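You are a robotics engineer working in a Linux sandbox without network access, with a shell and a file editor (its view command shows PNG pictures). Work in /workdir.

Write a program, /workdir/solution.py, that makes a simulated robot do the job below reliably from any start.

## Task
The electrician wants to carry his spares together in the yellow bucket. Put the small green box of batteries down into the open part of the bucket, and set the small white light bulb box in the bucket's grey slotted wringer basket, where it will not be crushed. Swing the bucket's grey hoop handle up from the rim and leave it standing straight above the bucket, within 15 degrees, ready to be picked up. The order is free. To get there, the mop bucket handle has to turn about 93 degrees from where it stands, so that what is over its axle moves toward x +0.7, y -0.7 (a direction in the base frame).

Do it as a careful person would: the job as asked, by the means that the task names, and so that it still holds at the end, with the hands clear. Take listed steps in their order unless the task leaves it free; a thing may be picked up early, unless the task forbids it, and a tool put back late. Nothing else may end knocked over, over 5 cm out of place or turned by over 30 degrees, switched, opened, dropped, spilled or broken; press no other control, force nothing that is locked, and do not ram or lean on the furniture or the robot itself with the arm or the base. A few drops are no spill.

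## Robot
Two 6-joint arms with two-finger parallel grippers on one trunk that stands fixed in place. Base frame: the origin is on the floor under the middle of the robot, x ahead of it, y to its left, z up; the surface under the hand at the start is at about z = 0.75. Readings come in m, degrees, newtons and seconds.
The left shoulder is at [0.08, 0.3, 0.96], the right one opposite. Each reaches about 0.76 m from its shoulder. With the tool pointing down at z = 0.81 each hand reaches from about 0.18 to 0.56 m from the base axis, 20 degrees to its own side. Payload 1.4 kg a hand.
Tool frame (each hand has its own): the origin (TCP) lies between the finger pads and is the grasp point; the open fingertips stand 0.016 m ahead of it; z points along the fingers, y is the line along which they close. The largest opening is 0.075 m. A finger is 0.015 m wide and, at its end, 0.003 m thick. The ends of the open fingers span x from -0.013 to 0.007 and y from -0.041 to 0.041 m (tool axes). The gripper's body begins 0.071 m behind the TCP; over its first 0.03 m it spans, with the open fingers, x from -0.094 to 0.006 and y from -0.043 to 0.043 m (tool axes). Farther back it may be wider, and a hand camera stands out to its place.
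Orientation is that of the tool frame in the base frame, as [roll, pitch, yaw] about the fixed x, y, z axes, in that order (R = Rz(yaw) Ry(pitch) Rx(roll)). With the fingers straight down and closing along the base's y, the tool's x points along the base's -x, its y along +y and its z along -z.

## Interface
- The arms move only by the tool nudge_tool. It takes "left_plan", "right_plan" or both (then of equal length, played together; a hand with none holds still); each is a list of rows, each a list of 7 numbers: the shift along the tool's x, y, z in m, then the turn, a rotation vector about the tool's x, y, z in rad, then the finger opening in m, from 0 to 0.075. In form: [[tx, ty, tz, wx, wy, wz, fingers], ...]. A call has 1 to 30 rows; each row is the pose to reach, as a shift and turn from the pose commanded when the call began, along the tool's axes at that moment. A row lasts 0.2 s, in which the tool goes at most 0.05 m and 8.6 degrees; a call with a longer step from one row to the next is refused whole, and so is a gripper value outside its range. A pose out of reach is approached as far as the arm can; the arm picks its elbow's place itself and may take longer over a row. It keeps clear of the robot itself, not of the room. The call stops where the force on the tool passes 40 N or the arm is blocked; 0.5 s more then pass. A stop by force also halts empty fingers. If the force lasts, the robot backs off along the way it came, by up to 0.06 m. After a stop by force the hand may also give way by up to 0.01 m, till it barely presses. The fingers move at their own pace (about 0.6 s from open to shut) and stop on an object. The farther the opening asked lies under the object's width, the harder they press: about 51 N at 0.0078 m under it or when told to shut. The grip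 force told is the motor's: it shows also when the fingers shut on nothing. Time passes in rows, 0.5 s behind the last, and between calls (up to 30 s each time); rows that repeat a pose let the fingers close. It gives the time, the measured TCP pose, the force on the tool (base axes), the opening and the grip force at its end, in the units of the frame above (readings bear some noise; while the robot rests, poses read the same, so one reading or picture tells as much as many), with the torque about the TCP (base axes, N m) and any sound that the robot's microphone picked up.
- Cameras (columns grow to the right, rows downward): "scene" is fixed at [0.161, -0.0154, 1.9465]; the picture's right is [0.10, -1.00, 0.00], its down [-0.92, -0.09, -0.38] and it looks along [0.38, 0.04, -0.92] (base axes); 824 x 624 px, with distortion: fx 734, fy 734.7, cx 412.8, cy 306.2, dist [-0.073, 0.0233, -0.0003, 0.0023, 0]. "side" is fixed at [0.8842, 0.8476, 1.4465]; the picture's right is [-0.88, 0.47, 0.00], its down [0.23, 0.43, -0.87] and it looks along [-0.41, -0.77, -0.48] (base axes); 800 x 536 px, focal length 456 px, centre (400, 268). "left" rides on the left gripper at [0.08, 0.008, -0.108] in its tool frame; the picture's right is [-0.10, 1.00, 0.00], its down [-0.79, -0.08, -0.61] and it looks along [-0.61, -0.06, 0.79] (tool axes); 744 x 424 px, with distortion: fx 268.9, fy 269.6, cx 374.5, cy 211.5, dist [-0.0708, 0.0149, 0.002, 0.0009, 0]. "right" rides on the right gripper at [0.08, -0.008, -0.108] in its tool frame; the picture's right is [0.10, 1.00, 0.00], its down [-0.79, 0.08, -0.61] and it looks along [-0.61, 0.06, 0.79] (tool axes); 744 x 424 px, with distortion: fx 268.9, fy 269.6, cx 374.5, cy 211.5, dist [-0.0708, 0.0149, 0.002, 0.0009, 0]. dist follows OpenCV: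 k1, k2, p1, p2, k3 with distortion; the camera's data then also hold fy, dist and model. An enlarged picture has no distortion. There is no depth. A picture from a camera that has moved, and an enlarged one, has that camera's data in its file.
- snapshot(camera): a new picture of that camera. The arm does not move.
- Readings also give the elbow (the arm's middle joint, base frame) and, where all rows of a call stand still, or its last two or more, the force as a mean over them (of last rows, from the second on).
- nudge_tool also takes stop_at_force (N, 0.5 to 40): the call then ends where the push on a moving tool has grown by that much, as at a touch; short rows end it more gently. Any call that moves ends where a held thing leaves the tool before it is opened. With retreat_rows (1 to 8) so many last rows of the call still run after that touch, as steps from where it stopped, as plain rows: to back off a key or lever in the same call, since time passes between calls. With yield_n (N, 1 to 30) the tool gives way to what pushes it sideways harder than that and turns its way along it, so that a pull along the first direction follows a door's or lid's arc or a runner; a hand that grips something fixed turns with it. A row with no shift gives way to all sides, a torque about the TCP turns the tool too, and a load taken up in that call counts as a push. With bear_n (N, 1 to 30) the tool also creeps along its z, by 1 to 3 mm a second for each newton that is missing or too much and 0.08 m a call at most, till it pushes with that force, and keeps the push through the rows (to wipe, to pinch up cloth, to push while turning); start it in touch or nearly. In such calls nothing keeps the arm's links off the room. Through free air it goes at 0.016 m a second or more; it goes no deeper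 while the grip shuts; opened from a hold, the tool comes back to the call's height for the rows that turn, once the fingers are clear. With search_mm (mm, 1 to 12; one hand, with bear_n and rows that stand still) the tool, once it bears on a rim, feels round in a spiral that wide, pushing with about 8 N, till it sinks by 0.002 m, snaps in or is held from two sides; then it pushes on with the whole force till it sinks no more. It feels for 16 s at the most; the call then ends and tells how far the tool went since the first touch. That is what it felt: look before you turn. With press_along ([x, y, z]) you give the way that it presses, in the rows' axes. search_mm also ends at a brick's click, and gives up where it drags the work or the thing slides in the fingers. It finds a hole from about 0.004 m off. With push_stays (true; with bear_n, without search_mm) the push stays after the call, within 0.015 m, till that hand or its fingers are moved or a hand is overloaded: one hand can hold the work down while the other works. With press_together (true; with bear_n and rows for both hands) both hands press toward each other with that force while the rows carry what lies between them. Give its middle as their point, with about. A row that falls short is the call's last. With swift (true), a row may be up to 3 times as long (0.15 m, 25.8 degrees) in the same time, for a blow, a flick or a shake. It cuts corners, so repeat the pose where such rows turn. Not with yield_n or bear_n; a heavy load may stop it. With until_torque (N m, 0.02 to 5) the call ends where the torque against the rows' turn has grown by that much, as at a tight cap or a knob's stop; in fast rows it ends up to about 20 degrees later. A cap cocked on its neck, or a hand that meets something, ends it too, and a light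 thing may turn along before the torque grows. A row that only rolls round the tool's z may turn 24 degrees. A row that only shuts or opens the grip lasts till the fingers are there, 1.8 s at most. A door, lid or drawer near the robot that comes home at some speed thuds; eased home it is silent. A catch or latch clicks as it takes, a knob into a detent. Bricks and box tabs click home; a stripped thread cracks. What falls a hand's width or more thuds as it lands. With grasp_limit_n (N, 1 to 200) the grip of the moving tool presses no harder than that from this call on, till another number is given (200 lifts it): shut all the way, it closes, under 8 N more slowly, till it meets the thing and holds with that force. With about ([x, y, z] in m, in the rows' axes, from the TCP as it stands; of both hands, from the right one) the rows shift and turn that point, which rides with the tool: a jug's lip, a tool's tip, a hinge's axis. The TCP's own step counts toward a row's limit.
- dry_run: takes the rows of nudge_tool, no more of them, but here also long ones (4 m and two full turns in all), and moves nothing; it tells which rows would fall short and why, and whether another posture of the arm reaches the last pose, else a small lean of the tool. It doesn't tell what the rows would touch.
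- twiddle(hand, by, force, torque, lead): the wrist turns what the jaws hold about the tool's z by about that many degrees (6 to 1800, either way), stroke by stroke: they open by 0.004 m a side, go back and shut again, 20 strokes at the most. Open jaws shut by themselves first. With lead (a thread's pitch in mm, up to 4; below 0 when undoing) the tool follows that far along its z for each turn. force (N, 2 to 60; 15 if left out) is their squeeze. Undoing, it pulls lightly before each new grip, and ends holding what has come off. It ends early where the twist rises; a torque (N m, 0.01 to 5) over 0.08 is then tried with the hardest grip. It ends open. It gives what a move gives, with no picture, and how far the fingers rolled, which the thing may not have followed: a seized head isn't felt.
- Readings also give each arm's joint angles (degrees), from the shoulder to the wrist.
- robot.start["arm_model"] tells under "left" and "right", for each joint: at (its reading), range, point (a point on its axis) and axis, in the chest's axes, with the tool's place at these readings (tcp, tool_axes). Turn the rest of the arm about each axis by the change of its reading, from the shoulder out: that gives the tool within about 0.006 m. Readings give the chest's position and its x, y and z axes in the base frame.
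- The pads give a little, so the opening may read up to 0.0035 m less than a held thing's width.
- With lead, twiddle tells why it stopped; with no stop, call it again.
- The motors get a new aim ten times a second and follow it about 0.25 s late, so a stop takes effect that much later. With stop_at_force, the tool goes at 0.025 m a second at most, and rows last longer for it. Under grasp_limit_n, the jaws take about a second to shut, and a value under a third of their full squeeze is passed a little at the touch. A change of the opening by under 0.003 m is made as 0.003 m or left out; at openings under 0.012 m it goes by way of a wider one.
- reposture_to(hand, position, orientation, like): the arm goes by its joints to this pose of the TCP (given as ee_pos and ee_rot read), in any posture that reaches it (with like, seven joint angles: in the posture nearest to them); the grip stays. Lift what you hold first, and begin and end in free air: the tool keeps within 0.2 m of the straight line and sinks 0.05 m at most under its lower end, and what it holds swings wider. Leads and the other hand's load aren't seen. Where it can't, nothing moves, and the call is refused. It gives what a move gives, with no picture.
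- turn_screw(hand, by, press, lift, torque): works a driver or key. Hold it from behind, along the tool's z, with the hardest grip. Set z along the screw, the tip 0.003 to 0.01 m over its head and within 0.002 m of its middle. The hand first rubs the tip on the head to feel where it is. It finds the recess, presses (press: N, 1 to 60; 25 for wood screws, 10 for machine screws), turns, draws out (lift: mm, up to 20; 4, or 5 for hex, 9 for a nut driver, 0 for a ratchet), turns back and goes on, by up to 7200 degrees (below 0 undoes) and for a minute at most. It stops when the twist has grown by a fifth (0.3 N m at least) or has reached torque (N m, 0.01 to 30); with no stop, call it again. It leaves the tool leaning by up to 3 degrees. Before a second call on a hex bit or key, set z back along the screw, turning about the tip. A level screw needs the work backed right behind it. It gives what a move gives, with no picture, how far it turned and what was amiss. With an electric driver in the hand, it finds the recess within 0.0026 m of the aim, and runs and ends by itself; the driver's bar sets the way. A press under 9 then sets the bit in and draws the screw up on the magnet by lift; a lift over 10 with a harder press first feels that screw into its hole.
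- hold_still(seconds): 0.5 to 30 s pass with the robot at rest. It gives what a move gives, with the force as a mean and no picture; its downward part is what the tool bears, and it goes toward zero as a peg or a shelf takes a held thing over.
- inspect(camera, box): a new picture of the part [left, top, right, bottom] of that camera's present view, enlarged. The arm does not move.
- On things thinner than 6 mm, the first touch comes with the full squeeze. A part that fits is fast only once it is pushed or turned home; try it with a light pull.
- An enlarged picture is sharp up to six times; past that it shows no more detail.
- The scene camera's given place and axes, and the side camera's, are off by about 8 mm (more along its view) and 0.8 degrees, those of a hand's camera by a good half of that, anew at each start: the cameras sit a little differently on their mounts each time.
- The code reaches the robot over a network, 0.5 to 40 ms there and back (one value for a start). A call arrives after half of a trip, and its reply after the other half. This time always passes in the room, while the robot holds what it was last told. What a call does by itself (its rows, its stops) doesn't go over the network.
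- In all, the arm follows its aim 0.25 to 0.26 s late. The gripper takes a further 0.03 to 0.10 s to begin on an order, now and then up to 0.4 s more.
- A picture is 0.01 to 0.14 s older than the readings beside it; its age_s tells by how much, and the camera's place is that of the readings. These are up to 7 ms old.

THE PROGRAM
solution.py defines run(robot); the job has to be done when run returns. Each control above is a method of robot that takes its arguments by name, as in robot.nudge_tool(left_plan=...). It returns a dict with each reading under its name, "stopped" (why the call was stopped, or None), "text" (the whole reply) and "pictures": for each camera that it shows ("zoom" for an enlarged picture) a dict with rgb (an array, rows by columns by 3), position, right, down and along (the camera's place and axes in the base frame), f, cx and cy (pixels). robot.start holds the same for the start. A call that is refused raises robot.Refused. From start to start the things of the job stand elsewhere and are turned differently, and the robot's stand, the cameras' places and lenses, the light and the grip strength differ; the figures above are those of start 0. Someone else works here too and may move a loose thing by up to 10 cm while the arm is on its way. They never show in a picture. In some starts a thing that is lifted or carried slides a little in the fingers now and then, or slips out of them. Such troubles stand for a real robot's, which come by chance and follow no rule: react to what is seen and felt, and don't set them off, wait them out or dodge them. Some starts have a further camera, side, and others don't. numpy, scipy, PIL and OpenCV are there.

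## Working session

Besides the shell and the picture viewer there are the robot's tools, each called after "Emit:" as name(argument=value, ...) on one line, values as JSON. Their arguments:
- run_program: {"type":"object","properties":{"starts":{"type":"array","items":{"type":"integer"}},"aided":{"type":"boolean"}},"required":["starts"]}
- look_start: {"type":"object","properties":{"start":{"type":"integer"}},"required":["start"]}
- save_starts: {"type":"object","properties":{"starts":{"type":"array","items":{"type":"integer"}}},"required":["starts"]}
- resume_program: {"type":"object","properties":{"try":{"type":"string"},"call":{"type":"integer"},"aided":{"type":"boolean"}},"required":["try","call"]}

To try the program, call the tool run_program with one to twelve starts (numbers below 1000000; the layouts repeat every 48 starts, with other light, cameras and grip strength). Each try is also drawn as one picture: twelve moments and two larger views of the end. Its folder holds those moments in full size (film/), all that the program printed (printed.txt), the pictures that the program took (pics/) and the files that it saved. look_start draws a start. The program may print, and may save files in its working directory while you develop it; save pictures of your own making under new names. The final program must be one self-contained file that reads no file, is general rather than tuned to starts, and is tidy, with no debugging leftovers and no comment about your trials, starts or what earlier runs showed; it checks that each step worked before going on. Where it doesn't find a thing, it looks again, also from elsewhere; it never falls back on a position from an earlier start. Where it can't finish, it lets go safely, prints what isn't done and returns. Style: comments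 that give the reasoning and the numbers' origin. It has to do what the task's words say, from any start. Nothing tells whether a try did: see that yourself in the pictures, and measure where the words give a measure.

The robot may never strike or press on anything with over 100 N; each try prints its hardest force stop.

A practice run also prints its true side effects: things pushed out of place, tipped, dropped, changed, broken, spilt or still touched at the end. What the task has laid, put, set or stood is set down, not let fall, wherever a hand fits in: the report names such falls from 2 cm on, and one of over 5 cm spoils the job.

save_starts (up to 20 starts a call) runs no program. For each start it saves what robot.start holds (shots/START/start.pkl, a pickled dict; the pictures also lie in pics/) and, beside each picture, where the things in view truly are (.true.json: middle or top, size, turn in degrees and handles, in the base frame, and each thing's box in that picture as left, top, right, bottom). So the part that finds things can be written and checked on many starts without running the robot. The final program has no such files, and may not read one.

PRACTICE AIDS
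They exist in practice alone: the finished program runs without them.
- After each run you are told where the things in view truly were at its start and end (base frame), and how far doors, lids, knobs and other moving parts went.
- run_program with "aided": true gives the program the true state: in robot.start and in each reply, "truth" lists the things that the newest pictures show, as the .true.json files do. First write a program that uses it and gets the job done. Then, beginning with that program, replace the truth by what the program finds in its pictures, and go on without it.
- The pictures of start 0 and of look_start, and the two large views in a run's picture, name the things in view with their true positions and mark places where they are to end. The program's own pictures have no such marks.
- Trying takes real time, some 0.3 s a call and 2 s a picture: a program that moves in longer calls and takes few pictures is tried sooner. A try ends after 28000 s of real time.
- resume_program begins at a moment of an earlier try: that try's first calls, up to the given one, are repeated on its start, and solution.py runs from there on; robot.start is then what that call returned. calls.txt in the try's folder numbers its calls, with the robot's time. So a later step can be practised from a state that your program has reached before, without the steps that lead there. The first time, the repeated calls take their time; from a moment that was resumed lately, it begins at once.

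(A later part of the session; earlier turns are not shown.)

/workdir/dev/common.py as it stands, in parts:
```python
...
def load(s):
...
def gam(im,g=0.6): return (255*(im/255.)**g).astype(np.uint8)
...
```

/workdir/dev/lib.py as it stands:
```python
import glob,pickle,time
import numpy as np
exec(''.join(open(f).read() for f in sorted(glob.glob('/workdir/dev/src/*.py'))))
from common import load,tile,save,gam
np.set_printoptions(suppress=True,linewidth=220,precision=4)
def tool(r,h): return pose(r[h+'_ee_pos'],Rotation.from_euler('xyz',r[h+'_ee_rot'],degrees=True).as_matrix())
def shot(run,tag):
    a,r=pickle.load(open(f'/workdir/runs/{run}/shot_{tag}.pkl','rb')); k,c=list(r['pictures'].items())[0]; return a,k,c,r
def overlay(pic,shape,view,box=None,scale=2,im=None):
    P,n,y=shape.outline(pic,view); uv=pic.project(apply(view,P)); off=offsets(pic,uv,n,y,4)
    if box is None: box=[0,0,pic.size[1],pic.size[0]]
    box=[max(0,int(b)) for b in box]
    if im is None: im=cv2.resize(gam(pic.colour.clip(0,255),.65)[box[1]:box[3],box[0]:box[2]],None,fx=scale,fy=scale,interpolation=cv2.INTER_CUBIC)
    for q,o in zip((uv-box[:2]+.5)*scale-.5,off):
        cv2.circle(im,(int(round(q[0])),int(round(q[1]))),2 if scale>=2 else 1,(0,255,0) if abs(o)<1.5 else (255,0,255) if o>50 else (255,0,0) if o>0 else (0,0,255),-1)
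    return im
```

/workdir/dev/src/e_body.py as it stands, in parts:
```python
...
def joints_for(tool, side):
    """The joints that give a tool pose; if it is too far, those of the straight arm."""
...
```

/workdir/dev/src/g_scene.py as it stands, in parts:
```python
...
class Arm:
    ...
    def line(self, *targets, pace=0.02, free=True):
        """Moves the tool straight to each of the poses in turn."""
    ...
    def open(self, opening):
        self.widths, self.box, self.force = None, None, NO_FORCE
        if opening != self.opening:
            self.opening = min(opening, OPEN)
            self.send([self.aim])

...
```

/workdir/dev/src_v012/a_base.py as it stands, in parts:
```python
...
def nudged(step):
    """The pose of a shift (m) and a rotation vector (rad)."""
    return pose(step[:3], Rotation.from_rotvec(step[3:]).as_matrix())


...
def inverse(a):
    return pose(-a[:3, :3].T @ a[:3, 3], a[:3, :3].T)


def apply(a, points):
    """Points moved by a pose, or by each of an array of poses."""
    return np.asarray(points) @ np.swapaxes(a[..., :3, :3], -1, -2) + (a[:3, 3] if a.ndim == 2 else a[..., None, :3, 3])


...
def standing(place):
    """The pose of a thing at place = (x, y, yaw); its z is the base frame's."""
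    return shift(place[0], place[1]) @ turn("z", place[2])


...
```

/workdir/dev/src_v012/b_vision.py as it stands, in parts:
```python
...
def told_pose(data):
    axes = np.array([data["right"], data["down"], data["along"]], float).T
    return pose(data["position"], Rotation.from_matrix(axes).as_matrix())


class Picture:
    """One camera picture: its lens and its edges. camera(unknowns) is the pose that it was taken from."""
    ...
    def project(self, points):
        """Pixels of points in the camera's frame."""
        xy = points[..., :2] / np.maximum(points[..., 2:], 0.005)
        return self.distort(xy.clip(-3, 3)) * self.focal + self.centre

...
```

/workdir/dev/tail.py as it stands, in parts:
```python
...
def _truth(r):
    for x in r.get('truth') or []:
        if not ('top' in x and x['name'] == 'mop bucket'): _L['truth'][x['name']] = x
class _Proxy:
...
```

```bash
cd /workdir/runs; g(){ awk -v a=$2 -v b=$3 '{n=$2; sub("#","",n)} /^ *[0-9.]+ #/{p=(n+0>=a && n+0<=b)} p{print}' 015_start$1/printed.txt | sed -E 's/ L \[.*//; s/ +/ /g' | cut -c1-200; }; g 41 91 140 | grep -v EXP; echo =====; g 0 0 27
```

```text
 184.7 #91 follow l err [0.7 1. 1. ] 0.4deg sag [-1. -0. 8.] q [23. 33. 32. 74. 82. 38.] F [-2.4, 0.4, -4.2] w 0.0469 f [0. 0. 0.]
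 184.7 #91 attempt putting the battery box in the bucket True cpu 29
 184.7 #91 attempt turning the bucket back
 184.7 #91 swing_back 
 184.7 #91 swing [ 0.5077 -0.0587 102.5333] -> [ 0.5454 -0.0566 44.6321]
 185.7 #92 open 0.055
 188.2 #93 follow l err [ 0.1 -0.6 0.2] 0.5deg sag [-1. 1. 3.] q [ 47. 13. 79. 63. 145. 61.] F [3.7, -4.7, 3.1] w 0.0549 f [ 0. 0. -0.]
 188.2 #94 measure_bucket True 0.86 [ 0.509 -0.0585 102.6721] true ([0.505, -0.058], 102.0, 0, 93.0)
 190.5 #95 follow l err [-1.1 0.4 1. ] 0.3deg sag [0. 1. 1.] q [ 45. 13. 84. 56. 145. 58.] F [1.0, -4.1, 1.2] w 0.0549 f [ 0. 0. -0.1]
 192.7 #96 follow l err [-0.1 -0.5 -0.7] 0.1deg sag [ 0. 1. -7.] q [ 41. 14. 94. 42. 143. 53.] F [-0.1, -2.0, 2.1] w 0.0549 f [ 0. 0. -0.]
 193.8 #97 grip (200, 0.007, 0.022) True w 0.0141
 193.8 #97 drag [0.1784 0.0253 1.0142] yaw 105.0 up [-0.86 0. -0.52]
 200.3 #98 follow l err [-0.2 4.5 -0.1] 5.0deg sag [ 1. -3. -5.] q [17. 43. 56. 23. 79. -2.] F [-1.8, 0.1, 0.1] w 0.0134 f [ 0. 0. -0.]
 200.3 #99 measure_bucket True 0.91 [ 0.5622 -0.0585 51.024 ] true ([0.56, -0.058], 51.0, 0, 93.0)
 203.7 #100 follow l err [3.2 5.3 0.3] 5.7deg sag [-4. -8. -6.] q [17. 45. 52. 25. 75. -5.] F [-5.1, 3.0, 0.4] w 0.0134 f [ 0. 0. -0.]
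 203.7 #101 measure_bucket True 0.90 [ 0.5517 -0.0601 46.4082] true ([0.551, -0.06], 46.0, 0, 93.0)
 205.7 #102 relax l err [0.9 1. 0.2] 2.2deg sag [-1. -1. -0.] q [16. 45. 52. 24. 75. -3.] F [9.3, -1.9, 3.8] w 0.0130 f [ 0. 0. -0.]
 208.0 #103 !! left hand out of reach, approached as far as the arm can: row 1 (row 1: the arm can't take that pose from this posture; short by 0.0 m and 4.0 degrees)
Trouble with turning the bucket back: the left arm was stopped: out of reach.
 208.0 #103 find_bucket 
 212.2 #104 follow l err [-10.2 1.8 7.9] 2.2deg sag [ 6. -1. -8.] q [-25. -11. 90. 51. 92. -0.] F [4.6, 0.0, 4.6] w 0.0550 f [ 0. 0. -0.6]
 212.2 #105 measure_bucket True 0.91 [ 0.5543 -0.0571 45.7057] true ([0.552, -0.057], 46.0, 0, 93.0)
 212.2 #105 HOOP seen 91.5 true 93.0
 212.2 #105 swing_back 
 212.2 #105 swing [ 0.5543 -0.0571 45.7057] -> [ 0.5454 -0.0566 44.6321]
 212.2 #105 attempt turning the bucket back True cpu 34
 212.2 #105 attempt raising the hoop
 212.2 #105 raise_hoop 
 212.2 #105 lift_hoop 
 215.7 #106 open 0.040
 220.7 #107 follow l err [ 2.9 5.6 -4.1] 2.6deg sag [-4. -6. -1.] q [ 12. 7. 157. -70. 60. 87.] F [-0.7, 0.9, 2.9] w 0.0400 f [0. 0. 0.3]
 220.7 #108 measure_bucket True 0.87 [ 0.5566 -0.0595 45.8079] true ([0.552, -0.057], 46.0, 0, 93.0)
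 223.1 #109 follow l err [ 3.5 5.3 -4.6] 2.3deg sag [-1. -7. 3.] q [ 17. 14. 148. -69. 64. 88.] F [-0.2, 1.7, -1.8] w 0.0400 f [0. 0. 0.6]
 224.4 #110 follow l err [ 4. 4.2 -2.7] 2.0deg sag [-3. -7. 5.] q [ 17. 15. 148. -70. 64. 88.] F [-0.5, 0.4, -1.4] w 0.0400 f [0. 0. 0.8]
 225.8 #111 follow l err [ 4. 3.6 -0.6] 1.9deg sag [-3. -6. 3.] q [ 17. 15. 148. -70. 64. 88.] F [-1.4, 0.7, 1.5] w 0.0400 f [0. 0. 0.8]
 225.8 #112 measure_bucket True 0.71 [ 0.5562 -0.0601 46.0187] true ([0.552, -0.057], 46.0, 0, 93.0)
 228.1 #113 follow l err [5.1 5.6 0.2] 2.3deg sag [-2. -7. 1.] q [ 19. 17. 144. -69. 66. 88.] F [-1.8, 2.0, 1.5] w 0.0400 f [0. 0. 0.8]
 229.6 #114 follow l err [ 4.5 4.4 -0.2] 1.9deg sag [-4. -7. 4.] q [ 19. 17. 144. -69. 66. 88.] F [-4.2, 2.6, 3.1] w 0.0400 f [0. 0. 0.8]
 231.2 #115 follow l err [ 2.8 4.6 -1.7] 1.8deg sag [-5. -7. -0.] q [ 19. 17. 144. -69. 66. 88.] F [2.9, 0.7, 0.1] w 0.0400 f [0. 0. 0.9]
 234.1 #116 grip (15, 0.003, 0.02) True w 0.0079
 238.1 #117 follow l err [ 2.4 4.9 -3.5] 1.9deg sag [-1. -6. 16.] q [ 19. 4. 138. -40. 67. 85.] F [-1.6, 2.7, -5.2] w 0.0079 f [0. 0. 0.9]
 243.2 #118 follow l err [ 2.4 4.7 -2.1] 1.7deg sag [ 1. -7. 4.] q [ 22. 3. 105. 14. 73. 78.] F [-4.7, 3.2, -2.0] w 0.0079 f [0. 0. 0.9]
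 244.6 #119 open 0.025
 248.4 #120 follow l err [ 4.7 4.8 -9.6] 2.8deg sag [-3. -7. 6.] q [25. 14. 82. 26. 76. 80.] F [-4.8, 3.7, -4.0] w 0.0249 f [0. 0. 0.]
 250.4 #122 follow l err [ 4.3 4.9 -8.3] 2.6deg sag [-6. -3. 12.] q [25. 12. 85. 25. 76. 79.] F [4.8, -2.3, 2.8] w 0.0249 f [0. 0. 0.]
 253.2 #124 follow l err [ 5.1 5.2 -9.2] 2.4deg sag [-3. -7. 5.] q [26. 20. 71. 31. 76. 81.] F [-4.9, 3.1, -2.9] w 0.0249 f [0. 0. 0.]
 255.2 #126 follow l err [ 4. 4.6 -8.2] 2.5deg sag [-6. -3. 12.] q [26. 18. 75. 30. 76. 80.] F [5.6, -2.9, 3.2] w 0.0249 f [0. 0. 0.]
 258.1 #128 follow l err [ 5.6 5.1 -9.2] 2.7deg sag [-4. -7. 5.] q [27. 25. 62. 35. 77. 81.] F [-5.3, 3.7, -4.5] w 0.0249 f [0. 0. 0.]
 260.1 #130 follow l err [ 5.8 3.6 -7.7] 2.5deg sag [-7. -2. 12.] q [26. 23. 66. 34. 77. 80.] F [5.4, -3.4, 1.7] w 0.0249 f [0. 0. 0.]
 262.7 #132 follow l err [ 6.4 5.2 -8.7] 2.7deg sag [-5. -7. 4.] q [27. 30. 54. 38. 78. 81.] F [-4.8, 3.9, -5.2] w 0.0249 f [0. 0. 0.]
 264.9 #134 follow l err [ 5. 4. -6.5] 2.0deg sag [-7. -2. 11.] q [27. 27. 60. 36. 77. 81.] F [9.3, -5.5, 4.9] w 0.0249 f [0. 0. 0.]
 267.7 #136 follow l err [ 7.1 5. -7.9] 2.4deg sag [-6. -7. 3.] q [28. 36. 44. 42. 78. 81.] F [-6.5, 3.1, -4.6] w 0.0249 f [0. 0. 0.]
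 270.7 #138 follow l err [ 4. 4. -9.9] 2.7deg sag [-6. -2. 14.] q [25. 17. 75. 32. 78. 79.] F [4.9, -2.1, 2.4] w 0.0249 f [0. 0. 0.6]
 270.7 #138 find_bucket 
 274.3 #139 follow l err [-9.1 -0. 11.1] 2.7deg sag [ 5. 1. -9.] q [-24. -12. 90. 51. 93. 1.] F [2.8, 1.4, 2.1] w 0.0249 f [0. 0. 0.]
 274.3 #140 measure_bucket True 0.61 [ 0.5551 -0.0581 45.7263] true ([0.552, -0.057], 46.0, 0, 93.0)
 274.3 #140 HOOP seen 93.0 true 93.0
Trouble with raising the hoop: the hoop stands 93 degrees from upright.
 274.3 #140 find_bucket 
=====
 0.0 #0 attempt finding the bucket, and so the whole job
 0.0 #0 calibrate 
 0.0 #0 find_bucket 
 4.3 #1 follow l err [-0.3 -3.5 3.1] 0.7deg sag [-1. 3. -1.] q [-25. -10. 89. 51. 90. 1.] F [2.2, 0.2, 2.2] w 0.0751 f [ 0. 0. -0.2]
 7.9 #2 follow r err [ 0.6 -0.1 -3.2] 0.9deg sag [ 3. -1. 3.] q [-25. -10. 90. 50. 89. -0.] F [-4.5, 2.2, -5.2] w 0.0751 f [0. 0. 0.2]
 7.9 #3 measure_bucket True 0.92 [ 0.5791 -0.0165 45.42 ] true ([0.577, -0.024], 45.0, 0, 93.0)
 13.5 #4 follow l err [ 1.4 0.9 -0.7] 0.7deg sag [-1. -2. -3.] q [ 46. 25. 39. 77. 114. 26.] F [-6.4, 6.2, -8.6] w 0.0751 f [ 0. 0. -0.2]
 13.5 #5 measure_bucket True 0.77 [ 0.5831 -0.0222 45.8976] true ([0.577, -0.024], 45.0, 0, 93.0)
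 15.9 #6 follow l err [-1.1 1.5 -0.9] 0.4deg sag [-0. -0. 3.] q [31. 14. 55. 66. 90. -0.] F [-3.3, 0.6, -5.0] w 0.0751 f [ 0. 0. -0.1]
 15.9 #7 measure_bucket True 0.76 [ 0.5849 -0.0238 45.6686] true ([0.577, -0.024], 45.0, 0, 93.0)
 19.1 #8 follow l err [ 1.2 1.3 -1.8] 0.5deg sag [ 2. -1. -5.] q [10. 18. 59. 63. 58. 29.] F [0.7, 0.1, 1.1] w 0.0751 f [0. 0. 0.]
 19.1 #9 measure_bucket True 0.90 [ 0.5856 -0.0258 45.2398] true ([0.577, -0.024], 45.0, 0, 93.0)
 22.7 #10 follow l err [-2.1 0.3 0.4] 0.1deg sag [-0. 1. 2.] q [-25. -10. 90. 50. 90. -0.] F [2.3, 0.6, 2.7] w 0.0751 f [ 0. 0. -0.]
 25.6 #11 follow r err [ 1.5 -0.1 -2.2] 0.9deg sag [-0. 2. 0.] q [28. 9. 62. 63. 91. 1.] F [-3.6, -2.8, -4.9] w 0.0751 f [0. 0. 0.4]
 25.6 #12 measure_bucket False 0.45 [ 0.5856 -0.0258 45.2398] true ([0.577, -0.024], 45.0, 0, 93.0)
Trouble with finding the bucket, and so the whole job: the bucket is not where it was.
 25.6 #12 find_bucket 
 29.2 #13 follow r err [-1.1 -1.4 2.1] 0.8deg sag [0. 1. 2.] q [-25. -10. 90. 50. 89. -1.] F [0.5, -0.2, 1.5] w 0.0751 f [0. 0. 0.2]
 29.2 #14 measure_bucket True 0.92 [ 0.5839 -0.0219 45.2273] true ([0.577, -0.024], 45.0, 0, 93.0)
 29.2 #14 HOOP seen 93.0 true 93.0
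 29.2 #14 calibrate 
 29.2 #14 find_bucket 
 29.2 #15 measure_bucket True 0.92 [ 0.5839 -0.0222 45.1788] true ([0.577, -0.024], 45.0, 0, 93.0)
 36.2 #16 follow l err [ 2. -0.9 -0. ] 0.2deg sag [-1. -1. -3.] q [ 46. 28. 34. 79. 113. 26.] F [3.3, -1.0, 3.7] w 0.0751 f [ 0. 0. -0.]
 36.2 #17 measure_bucket True 0.79 [ 0.5848 -0.0251 45.256 ] true ([0.577, -0.024], 45.0, 0, 93.0)
 38.4 #18 follow l err [-0.3 -0.6 -0.9] 0.2deg sag [-1. 2. 4.] q [32. 16. 54. 66. 90. 0.] F [2.2, -2.4, 3.1] w 0.0751 f [0. 0. 0.1]
 38.4 #19 measure_bucket True 0.79 [ 0.5855 -0.0253 45.2501] true ([0.577, -0.024], 45.0, 0, 93.0)
 41.3 #20 follow l err [ 1.2 -0.5 -2.2] 0.4deg sag [ 2. 0. -4.] q [11. 18. 59. 62. 59. 29.] F [-0.8, 0.3, 0.4] w 0.0751 f [0. 0. 0.2]
 41.3 #21 measure_bucket True 0.89 [ 0.5855 -0.0261 45.0756] true ([0.577, -0.024], 45.0, 0, 93.0)
 44.7 #22 follow l err [-1.4 0.8 0.2] 0.5deg sag [-1. 1. 3.] q [-25. -11. 91. 49. 90. -0.] F [3.8, 0.2, 2.7] w 0.0751 f [0. 0. 0.2]
 47.6 #23 follow r err [-0.1 -0.2 -0.4] 0.5deg sag [ 2. 2. -2.] q [28. 9. 62. 64. 91. 0.] F [-5.1, -2.9, -8.0] w 0.0751 f [0. 0. 0.3]
 47.6 #24 measure_bucket True 0.71 [ 0.5783 -0.031 43.8958] true ([0.577, -0.024], 45.0, 0, 93.0)
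 50.4 #25 follow r err [ 0.9 0.3 -0.2] 0.3deg sag [ 1. -0. -1.] q [ 7. 20. 49. 75. 62. 27.] F [-3.1, 0.5, -2.8] w 0.0751 f [0. 0. 0.3]
 50.4 #26 measure_bucket True 0.83 [ 0.5764 -0.0326 43.3968] true ([0.577, -0.024], 45.0, 0, 93.0)
 53.5 #27 follow r err [-1.9 -1.5 1.2] 0.4deg sag [-0. -0. 2.] q [-26. -10. 90. 50. 89. -0.] F [3.5, -0.3, 3.6] w 0.0751 f [0. 0. 0.2]
 53.5 #27 attempt finding the bucket, and so the whole job True cpu 13
 53.5 #27 attempt setting the bulb box in the basket
 53.5 #27 stow_bulb 
 53.5 #27 pick 
 53.5 #27 open 0.075
```

```bash
cd /workdir/runs; g(){ awk -v a=$2 -v b=$3 '{n=$2; sub("#","",n)} /^ *[0-9.]+ #/{p=(n+0>=a && n+0<=b)} p{print}' 015_start$1/printed.txt | sed -E 's/ sag \[[^]]*\]//; s/ L \[.*//; s/ +/ /g' | cut -c1-200; }; g 22 15 40;  g 22 58 86
```

```text
 32.1 #15 follow r err [-1. -1.9 2.4] 0.4deg q [-25. -10. 90. 50. 90. -0.] F [1.8, 0.4, 1.6] w 0.0751 f [0. 0. 0.2]
 32.1 #15 attempt finding the bucket, and so the whole job True cpu 7
 32.1 #15 attempt setting the bulb box in the basket
 32.1 #15 stow_bulb 
 32.1 #15 pick 
 32.1 #15 open 0.075
 32.1 #17 enlarged 8: [(0.75, [0.282, -0.178, 0.8]), (0.47, [0.278, -0.181, 0.8]), (0.44, [0.28, -0.16, 0.8])] true ([0.278, -0.186, 0.8], 45.0, 0)
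 38.2 #18 follow r err [-0.1 -2. -1.8] 1.1deg q [ 29. -16. 126. 56. 91. 0.] F [-3.0, -2.5, -2.5] w 0.0751 f [0. 0. 0.1]
 38.2 #19 close_up [ 0.284 -0.1837 0.799 ] yaw 45.8 up [0. 0.01 1. ] like 0.80 believed [ 0.282 -0.178 0.8 ] like 0.23 true ([0.278, -0.186, 0.8], 45.0, 0)
 38.2 #19 handle bulb box
 40.5 #20 follow r err [ 1.2 -0.1 4. ] 0.5deg q [ 20. -27. 147. 27. 75. -22.] F [0.6, -0.4, 2.3] w 0.0751 f [ 0. 0. -0.2]
 40.5 #21 close_up [ 0.2857 -0.1819 0.8004] yaw 45.6 up [0.01 0.01 1. ] like 0.63 believed [ 0.284 -0.1837 0.799 ] like 0.49 true ([0.278, -0.186, 0.8], 45.0, 0)
 43.6 #22 follow r err [-2.5 -1.3 -3.6] 1.0deg q [ 21. -26. 147. 26. 76. -21.] F [-1.2, -1.6, 0.1] w 0.0751 f [0. 0. 0.1]
 44.9 #23 follow r err [-0. 0.6 2.1] 0.4deg q [ 20. -27. 147. 26. 75. -21.] F [-3.0, 0.7, -1.9] w 0.0751 f [ 0. 0. -0.1]
 47.4 #24 follow r err [-3.9 -1.1 -1.8] 0.9deg q [ 22. -14. 158. 4. 77. -20.] F [0.7, -0.7, 0.8] w 0.0751 f [0. 0. 0.1]
 48.7 #25 follow r err [ 0.5 0.6 -0.6] 0.4deg q [ 21. -14. 157. 3. 76. -20.] F [-1.2, -0.9, 1.0] w 0.0751 f [0. 0. 0.1]
 51.2 #26 grip (10, np.float64(0.042), np.float64(0.055)) True w 0.0493
 53.7 #27 follow r err [0.5 0.1 1.2] 0.3deg q [ 20. -25. 149. 23. 75. -21.] F [-1.1, 0.5, -1.6] w 0.0493 f [0. 0. 0.3]
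 53.7 #27 handle True load [0.0137 0. 0.0291] yaw -180.0 up [ 0.58 -0. -0.82]
 53.7 #27 lower 
 58.2 #28 follow r err [-0.5 -0.4 0.6] 0.4deg q [25. 32. 30. 76. 90. 0.] F [-0.2, -1.4, 0.1] w 0.0493 f [0. 0. 0.3]
 58.2 #29 in_hand step [-0.0012 -0. -0.0003 0.0038 0.0024 -0.0035] like 0.61 true ([0.499, -0.1, 1.108], 24.0, 7)
 58.2 #29 measure_bucket True 0.87 [ 0.5462 -0.0498 45.9793] true ([0.542, -0.059], 45.0, 0, 93.0)
 58.2 #29 descent clearance 0.0206 end [-0.065 -0.0005 0.9629] yaw -19.4 up [-0.06 0. 1. ]
 62.6 #30 follow r err [ -2.3 -0.4 -10.6] 1.9deg q [25. 28. 51. 59. 89. -0.] F [-8.1, -4.0, -6.7] w 0.0493 f [0. 0. 0.8]
 63.9 #31 follow r err [ 1.8 -0. 3.5] 0.7deg q [25. 27. 50. 58. 90. -0.] F [-1.1, 0.0, -3.1] w 0.0493 f [0. 0. 0.6]
 63.9 #32 in_hand step [ 0. 0.0001 -0. -0.0006 -0.0004 -0.0031] like 0.66 true ([0.522, -0.09, 1.068], 24.0, 8)
 63.9 #32 measure_bucket True 0.71 [ 0.5461 -0.0497 45.6832] true ([0.542, -0.059], 45.0, 0, 93.0)
 66.6 #33 follow r err [0.3 0.2 0.2] 0.4deg q [25. 28. 60. 57. 89. -1.] F [7.0, 3.0, 3.6] w 0.0493 f [0. 0. 0.6]
 66.6 #34 in_hand step [ 0. -0. 0. 0. 0. 0.] like 0.69 true ([0.505, -0.098, 1.01], 24.0, 1)
 66.6 #34 measure_bucket True 0.59 [ 0.5467 -0.0496 45.5379] true ([0.542, -0.059], 45.0, 0, 93.0)
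 69.2 #35 follow r err [-0.9 -1.4 0. ] 0.3deg q [24. 27. 71. 50. 89. -1.] F [3.7, 1.8, 0.8] w 0.0493 f [0. 0. 0.6]
 70.7 #36 follow r err [-1.1 0.2 3.7] 0.1deg q [25. 27. 72. 49. 89. -1.] F [3.9, 0.1, 2.0] w 0.0493 f [0. 0. 0.]
 71.6 #37 open 0.065
 73.7 #38 follow r err [-0. -0.9 -4.1] 0.6deg q [25. 28. 55. 58. 90. -0.] F [-7.5, -3.0, -5.1] w 0.0653 f [0. 0. 0.]
 73.7 #39 close_up [ 0.4979 -0.0985 0.9587] yaw 25.8 up [0. 0. 1.] like 0.58 believed [ 0.499 -0.0975 0.963 ] like 0.30 true ([0.493, -0.105, 0.957], 24.0, 0)
 76.9 #40 follow r err [0.8 1.1 6. ] 0.9deg q [25. 26. 43. 58. 90. 0.] F [2.0, 1.0, 2.2] w 0.0653 f [0. 0. 0.]
 76.9 #40 attempt setting the bulb box in the basket True cpu 16
 76.9 #40 attempt putting the battery box in the bucket
 76.9 #40 stow_battery 
 109.7 #58 follow l err [-0. 0.9 0.6] 0.2deg q [ 41. 7. 89. 49. 140. 56.] F [2.3, -2.9, 0.0] w 0.0545 f [ 0. 0. -0.]
 109.7 #59 measure_bucket True 0.81 [ 0.5123 -0.0454 103.053 ] true ([0.509, -0.054], 102.0, 0, 93.0)
 109.7 #59 pick 
 111.2 #60 open 0.075
 115.5 #61 follow l err [-0.7 0.1 2.7] 0.4deg q [-4. 35. 89. 10. 90. -0.] F [0.4, 0.1, 2.5] w 0.0745 f [ 0. 0. -0.2]
 115.5 #62 close_up [0.714 0.3455 0.7774] yaw 130.5 up [ 0.01 -0.02 1. ] like 0.65 believed [0.714 0.3429 0.7765] like 0.45 true ([0.721, 0.327, 0.78], -52.0, 0)
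 115.5 #62 handle battery box
 118.4 #63 follow l err [-0.1 -0.1 1.1] 0.1deg q [-21. 64. 53. 30. 40. -49.] F [2.5, 0.9, 1.0] w 0.0745 f [ 0. 0. -0.3]
 118.4 #64 close_up [0.7138 0.3455 0.7766] yaw 131.2 up [ 0.01 -0.01 1. ] like 0.74 believed [0.714 0.3455 0.7774] like 0.67 true ([0.721, 0.327, 0.78], -52.0, 0)
 120.1 #65 follow l err [-3.1 -2.6 -5.8] 1.1deg q [-20. 63. 56. 28. 40. -48.] F [-7.2, -3.4, -1.5] w 0.0745 f [0. 0. 0.1]
 121.4 #66 follow l err [-0.4 1.4 -2.1] 0.2deg q [-21. 63. 55. 27. 40. -48.] F [-1.3, -0.2, -1.4] w 0.0745 f [0. 0. 0.3]
 123.9 #67 follow l err [ 1.5 -1.1 3.1] 0.2deg q [-15. 77. 40. 24. 44. -41.] F [-10.5, -2.8, 3.1] w 0.0745 f [0. 0. 0.1]
 126.8 #68 grip (20, np.float64(0.032), np.float64(0.045)) True w 0.0400
 129.1 #69 follow l err [-0.6 -0.4 -6.7] 0.6deg q [-15. 72. 39. 31. 43. -42.] F [10.4, 2.3, -4.3] w 0.0400 f [0. 0. 4.]
 129.1 #69 handle True load [-0.0124 0. 0.0227] yaw 0.0 up [-0.85 -0. -0.52]
 129.1 #69 lower 
 135.0 #70 follow l err [-2.9 0.8 7.7] 1.3deg q [22. 30. 35. 73. 81. 37.] F [6.4, -1.3, 2.6] w 0.0400 f [0. 0. 3.4]
 135.0 #71 in_hand step [ 0. -0. -0. 0. 0. 0.] like 0.41 true ([0.515, 0.058, 1.132], -12.0, 39)
 135.0 #71 measure_bucket True 0.83 [ 0.5095 -0.0435 103.7839] true ([0.509, -0.054], 102.0, 0, 93.0)
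 135.0 #71 descent clearance 0.0074 end [0.0526 0.0402 0.8028] yaw 124.4 up [0.95 0.02 0.3 ]
 139.6 #72 follow l err [-0.9 -0.9 -5.4] 1.3deg q [23. 34. 40. 76. 82. 39.] F [1.9, 0.0, -0.3] w 0.0400 f [0. 0. 3.8]
 140.9 #73 follow l err [ 1.2 -0.5 6.3] 1.0deg q [23. 34. 39. 76. 82. 38.] F [3.7, -0.2, -0.4] w 0.0400 f [0. 0. 3.4]
 140.9 #74 in_hand step [ 0. -0. -0. 0. 0. 0.] like 0.43 true ([0.508, 0.056, 1.074], -10.0, 43)
 140.9 #74 measure_bucket True 0.85 [ 0.5078 -0.0434 103.9871] true ([0.509, -0.054], 102.0, 0, 93.0)
 143.8 #75 follow l err [-2.2 -0.6 -0.8] 0.6deg q [24. 37. 44. 75. 80. 41.] F [-3.3, 2.1, -2.3] w 0.0400 f [0. 0. 3.4]
 143.8 #76 in_hand step [ 0. -0. -0. 0. 0. 0.] like 0.38 true ([0.495, 0.041, 1.015], -10.0, 50)
 143.8 #76 measure_bucket True 0.63 [ 0.509 -0.0442 103.6466] true ([0.509, -0.054], 102.0, 0, 93.0)
 146.6 #77 follow l err [-0.8 0.8 -4.2] 0.8deg q [27. 44. 44. 76. 76. 42.] F [-6.7, 3.7, -5.3] w 0.0400 f [0. 0. 3.7]
 148.9 #78 follow l err [ 0.1 -1.1 0.4] 0.1deg q [27. 52. 47. 74. 66. 44.] F [-1.0, 0.9, -1.0] w 0.0400 f [0. 0. 3.7]
 153.4 #79 follow l err [ 0.9 -0.7 -0.1] 0.3deg q [28. 58. 50. 74. 64. 80.] F [-1.4, 0.7, -2.0] w 0.0400 f [0. 0. 3.7]
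 155.9 #80 follow l err [ 0.1 -2.1 3.4] 0.5deg q [29. 62. 48. 71. 75. 80.] F [-5.0, 2.5, -0.3] w 0.0400 f [0. 0. 3.5]
 157.4 #81 follow l err [ 1. -0.3 8.3] 1.0deg q [28. 61. 50. 69. 75. 81.] F [0.6, -0.6, 4.0] w 0.0400 f [0. 0. 0.]
 158.3 #82 open 0.047
 161.5 #83 follow l err [-0.3 0.4 1.5] 0.2deg q [26. 55. 47. 77. 64. 65.] F [13.8, -6.1, 0.8] w 0.0470 f [0. 0. 0.]
 161.5 #84 close_up [0.469 0.0088 0.7957] yaw 102.0 up [ 1. -0. 0.] like 0.53 believed [0.4655 0.0064 0.8047] like 0.41 true ([0.472, -0.001, 0.794], 25.0, 90)
 166.9 #85 follow l err [ 0.3 0.1 -3.6] 0.7deg q [24. 38. 44. 75. 81. 41.] F [1.9, -1.4, 0.0] w 0.0470 f [0. 0. 0.]
 169.2 #86 follow l err [ 0.9 -0.1 2.4] 0.7deg q [22. 30. 37. 72. 83. 38.] F [8.5, -4.6, 6.5] w 0.0470 f [0. 0. 0.]
 169.2 #86 attempt putting the battery box in the bucket True cpu 26
 169.2 #86 attempt turning the bucket back
 169.2 #86 swing_back 
 169.2 #86 swing [ 0.509 -0.0442 103.6466] -> [ 0.5467 -0.0496 45.5379]
```

```bash
cd /workdir/dev; export OMP_NUM_THREADS=1; cat > t11.py <<'E'
from lib import *
L=pickle.load(open('/workdir/runs/015_start41/log.pkl','rb'))
cmd=tool(load(41)[0],'left')
for e in L:
    if e['name']!='nudge_tool' or 'left_plan' not in e['args']: continue
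    r=e['reply']; rows=np.array(e['args']['left_plan']); cmd=cmd@nudged(rows[-1,:6])
    if 96<=e['n']<=108:
        print(e['n'],len(rows),'t',r['t'],'cmd',joints_for(cmd,1).round(1),'read',np.array(r['left_joint angles']),'aim before',e['arms']['left']['aim'].round(1),'w',r['left_grip_width'],r['left_moment'])
    if e['n']==103: print(r['text'][:900])
E
python t11.py
```

```text
96 8 t 192.7 cmd [ 41.8  14.5  93.9  42.  144.5  54.8] read [ 42.1  13.9   0.   93.4  42.3 145.   55.2] aim before [ 45.   12.7  84.   55.9 146.   59.4] w 0.0549 [0.05, 0.03, 0.04]
97 1 t 193.8 cmd [ 41.8  14.5  93.9  42.  144.5  54.8] read [ 42.   14.    0.   93.4  41.7 145.   55.5] aim before [ 41.8  14.5  93.9  42.  144.5  54.8] w 0.0141 [-0.38, -0.31, -0.31]
98 29 t 200.3 cmd [17.7 43.9 54.8 23.9 80.1 -5.5] read [17.4 42.8  0.  55.8 23.4 81.2 -0.5] aim before [ 41.8  14.5  93.9  42.  144.5  54.8] w 0.0134 [-0.63, 0.32, 0.55]
100 10 t 203.7 cmd [17.9 46.  50.8 26.6 74.6 -9.1] read [17.2 45.1  0.  51.9 25.1 76.4 -3.4] aim before [17.7 43.9 54.8 23.9 80.1 -5.5] w 0.0134 [-0.66, 0.44, 0.63]
102 3 t 205.7 cmd [17.1 45.1 52.  25.  76.3 -3.4] read [16.9 45.1  0.  52.  24.7 76.5 -1.3] aim before [17.9 46.  50.8 26.6 74.6 -9.1] w 0.013 [-0.28, 0.43, 0.09]
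103 1 t 208.0 cmd [17.1 45.1 52.  25.  76.3 -3.4] read [17.6 45.2  0.  51.9 24.5 75.1  0.7] aim before [17.1 45.1 52.  25.  76.3 -3.4] w 0.0549 [-0.05, -0.09, -0.02]
t: 208.0
left_ee_pos: [0.652, 0.0668, 1.0153]
left_ee_rot: [-163.9, 58.3, 163.8]
left_wrist_force: [-2.4, -0.7, -0.7]
left_mean force: [-2.04, -0.69, -0.59]
left_moment: [-0.05, -0.09, -0.02]
left_grip_width: 0.0549
left_grasp_force: 0.1
left_joint angles: [17.6, 45.2, 0.0, 51.9, 24.5, 75.1, 0.7]
left_elbow: [0.2581, 0.237, 1.1459]
left hand out of reach, approached as far as the arm can: row 1 (row 1: the arm can't take that pose from this posture; short by 0.0 m and 4.0 degrees)
right_ee_pos: [0.3851, -0.4555, 1.1328]
right_ee_rot: [-177.4, 50.0, 155.6]
right_wrist_force: [0.6, -0.1, -0.6]
right_mean force: [0.83, 0.05, 0.74]
right_moment: [0.0, 0.0, -0.02]
right_grip_width: 0.0649
right_grasp_force: 0.0
right_joint angles: [-24.4, -10.1, 0.0, 90.3, 49.8, 92.5, 0.0]
right_elbow: [0.036, -0.289, 1.22]
left joints allow a turn about the tool's z of: [120.0, -120.0]
chest position: [0.000
104 18 t 212.2 cmd [-24.2 -10.8  88.9  49.   93.6  -0.9] read [-24.3 -11.3   0.   89.3  51.7  94.    1.6] aim before [17.6 45.2 52.  24.4 75.1  0.8] w 0.055 [-0.03, -0.01, 0.03]
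106 1 t 215.7 cmd [-24.2 -10.8  88.9  49.   93.6  -0.9] read [-24.2 -11.6   0.   89.7  51.6  94.4   1.6] aim before [-24.6 -10.5  90.2  50.6  92.1   1.4] w 0.04 [-0.05, 0.02, -0.06]
107 22 t 220.7 cmd [  9.4   9.2 156.1 -70.2  56.1  85.8] read [ 12.8   7.3   0.  156.8 -69.9  61.8  89. ] aim before [-24.6 -10.5  90.2  50.6  92.1   1.4] w 0.04 [0.07, 0.03, 0.01]
```

View /workdir/runs/015_start31/film.png

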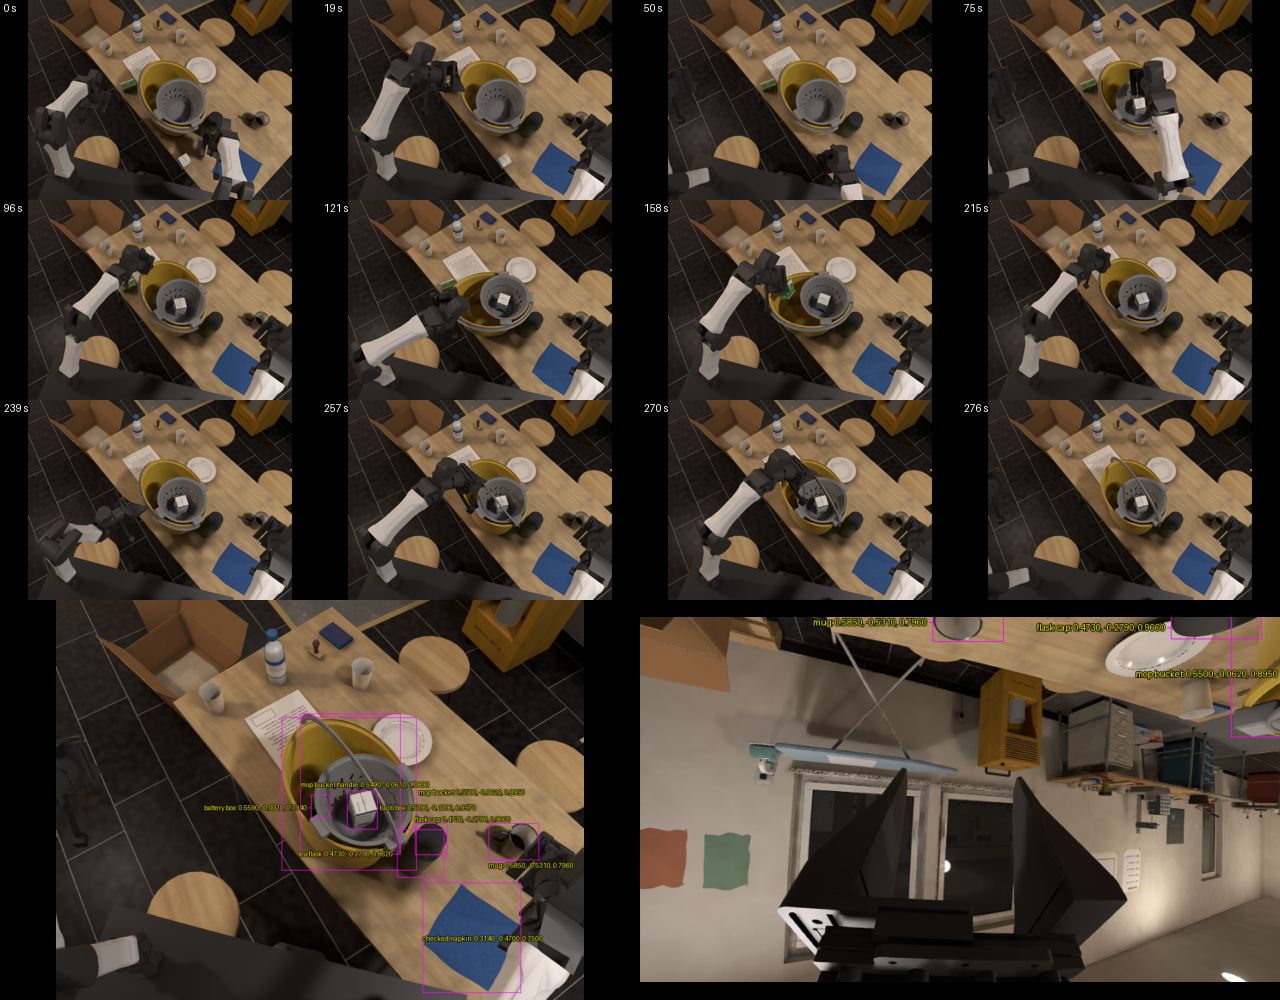

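```bash
cd /workdir/dev; export OMP_NUM_THREADS=1; cat > t12.py <<'E'
from lib import *
ims=[]
for k in (0,31):
    st,tr=load(k); d=st['pictures']['scene']; P=Picture(d); C=told_pose(d); B=standing((*tr['mop bucket']['centre'][:2],45))
    U,V=np.meshgrid(np.arange(-.1,.7,.00125),np.arange(.4,-.1,-.00125))
    uv=P.project(apply(inverse(C)@B,np.stack([U,V,0*U+.75],-1)))
    im=gam(cv2.remap(np.asarray(d['rgb']),uv.astype(np.float32),None,cv2.INTER_LINEAR),.7).copy()
    for v in np.arange(0,.4,.1): cv2.line(im,(0,int((.4-v)*800)),(20,int((.4-v)*800)),(255,0,0),1); cv2.putText(im,'%.1f'%v,(22,int((.4-v)*800)),0,.4,(255,0,0))
    for u in np.arange(0,.7,.1): cv2.line(im,(int((u+.1)*800),0),(int((u+.1)*800),15),(255,0,0),1)
    for j in range(48):
        t=load(j)[1]; Bj=standing((*t['mop bucket']['centre'][:2],45)); at=inverse(Bj)@standing((*t['battery box']['centre'][:2],t['battery box']['yaw']))
        c=apply(at,[(-.04,0,0),(.04,0,0)]); p=np.c_[(c[:,0]+.1)*800,(.4-c[:,1])*800].astype(int)
        if k==31: cv2.line(im,tuple(map(int,p[0])),tuple(map(int,p[1])),(0,255,255),1)
    ims.append(im)
cv2.imwrite('/tmp/edge.png',np.hstack(ims)[...,::-1])
E
python t12.py
```

```text
(no output)
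```

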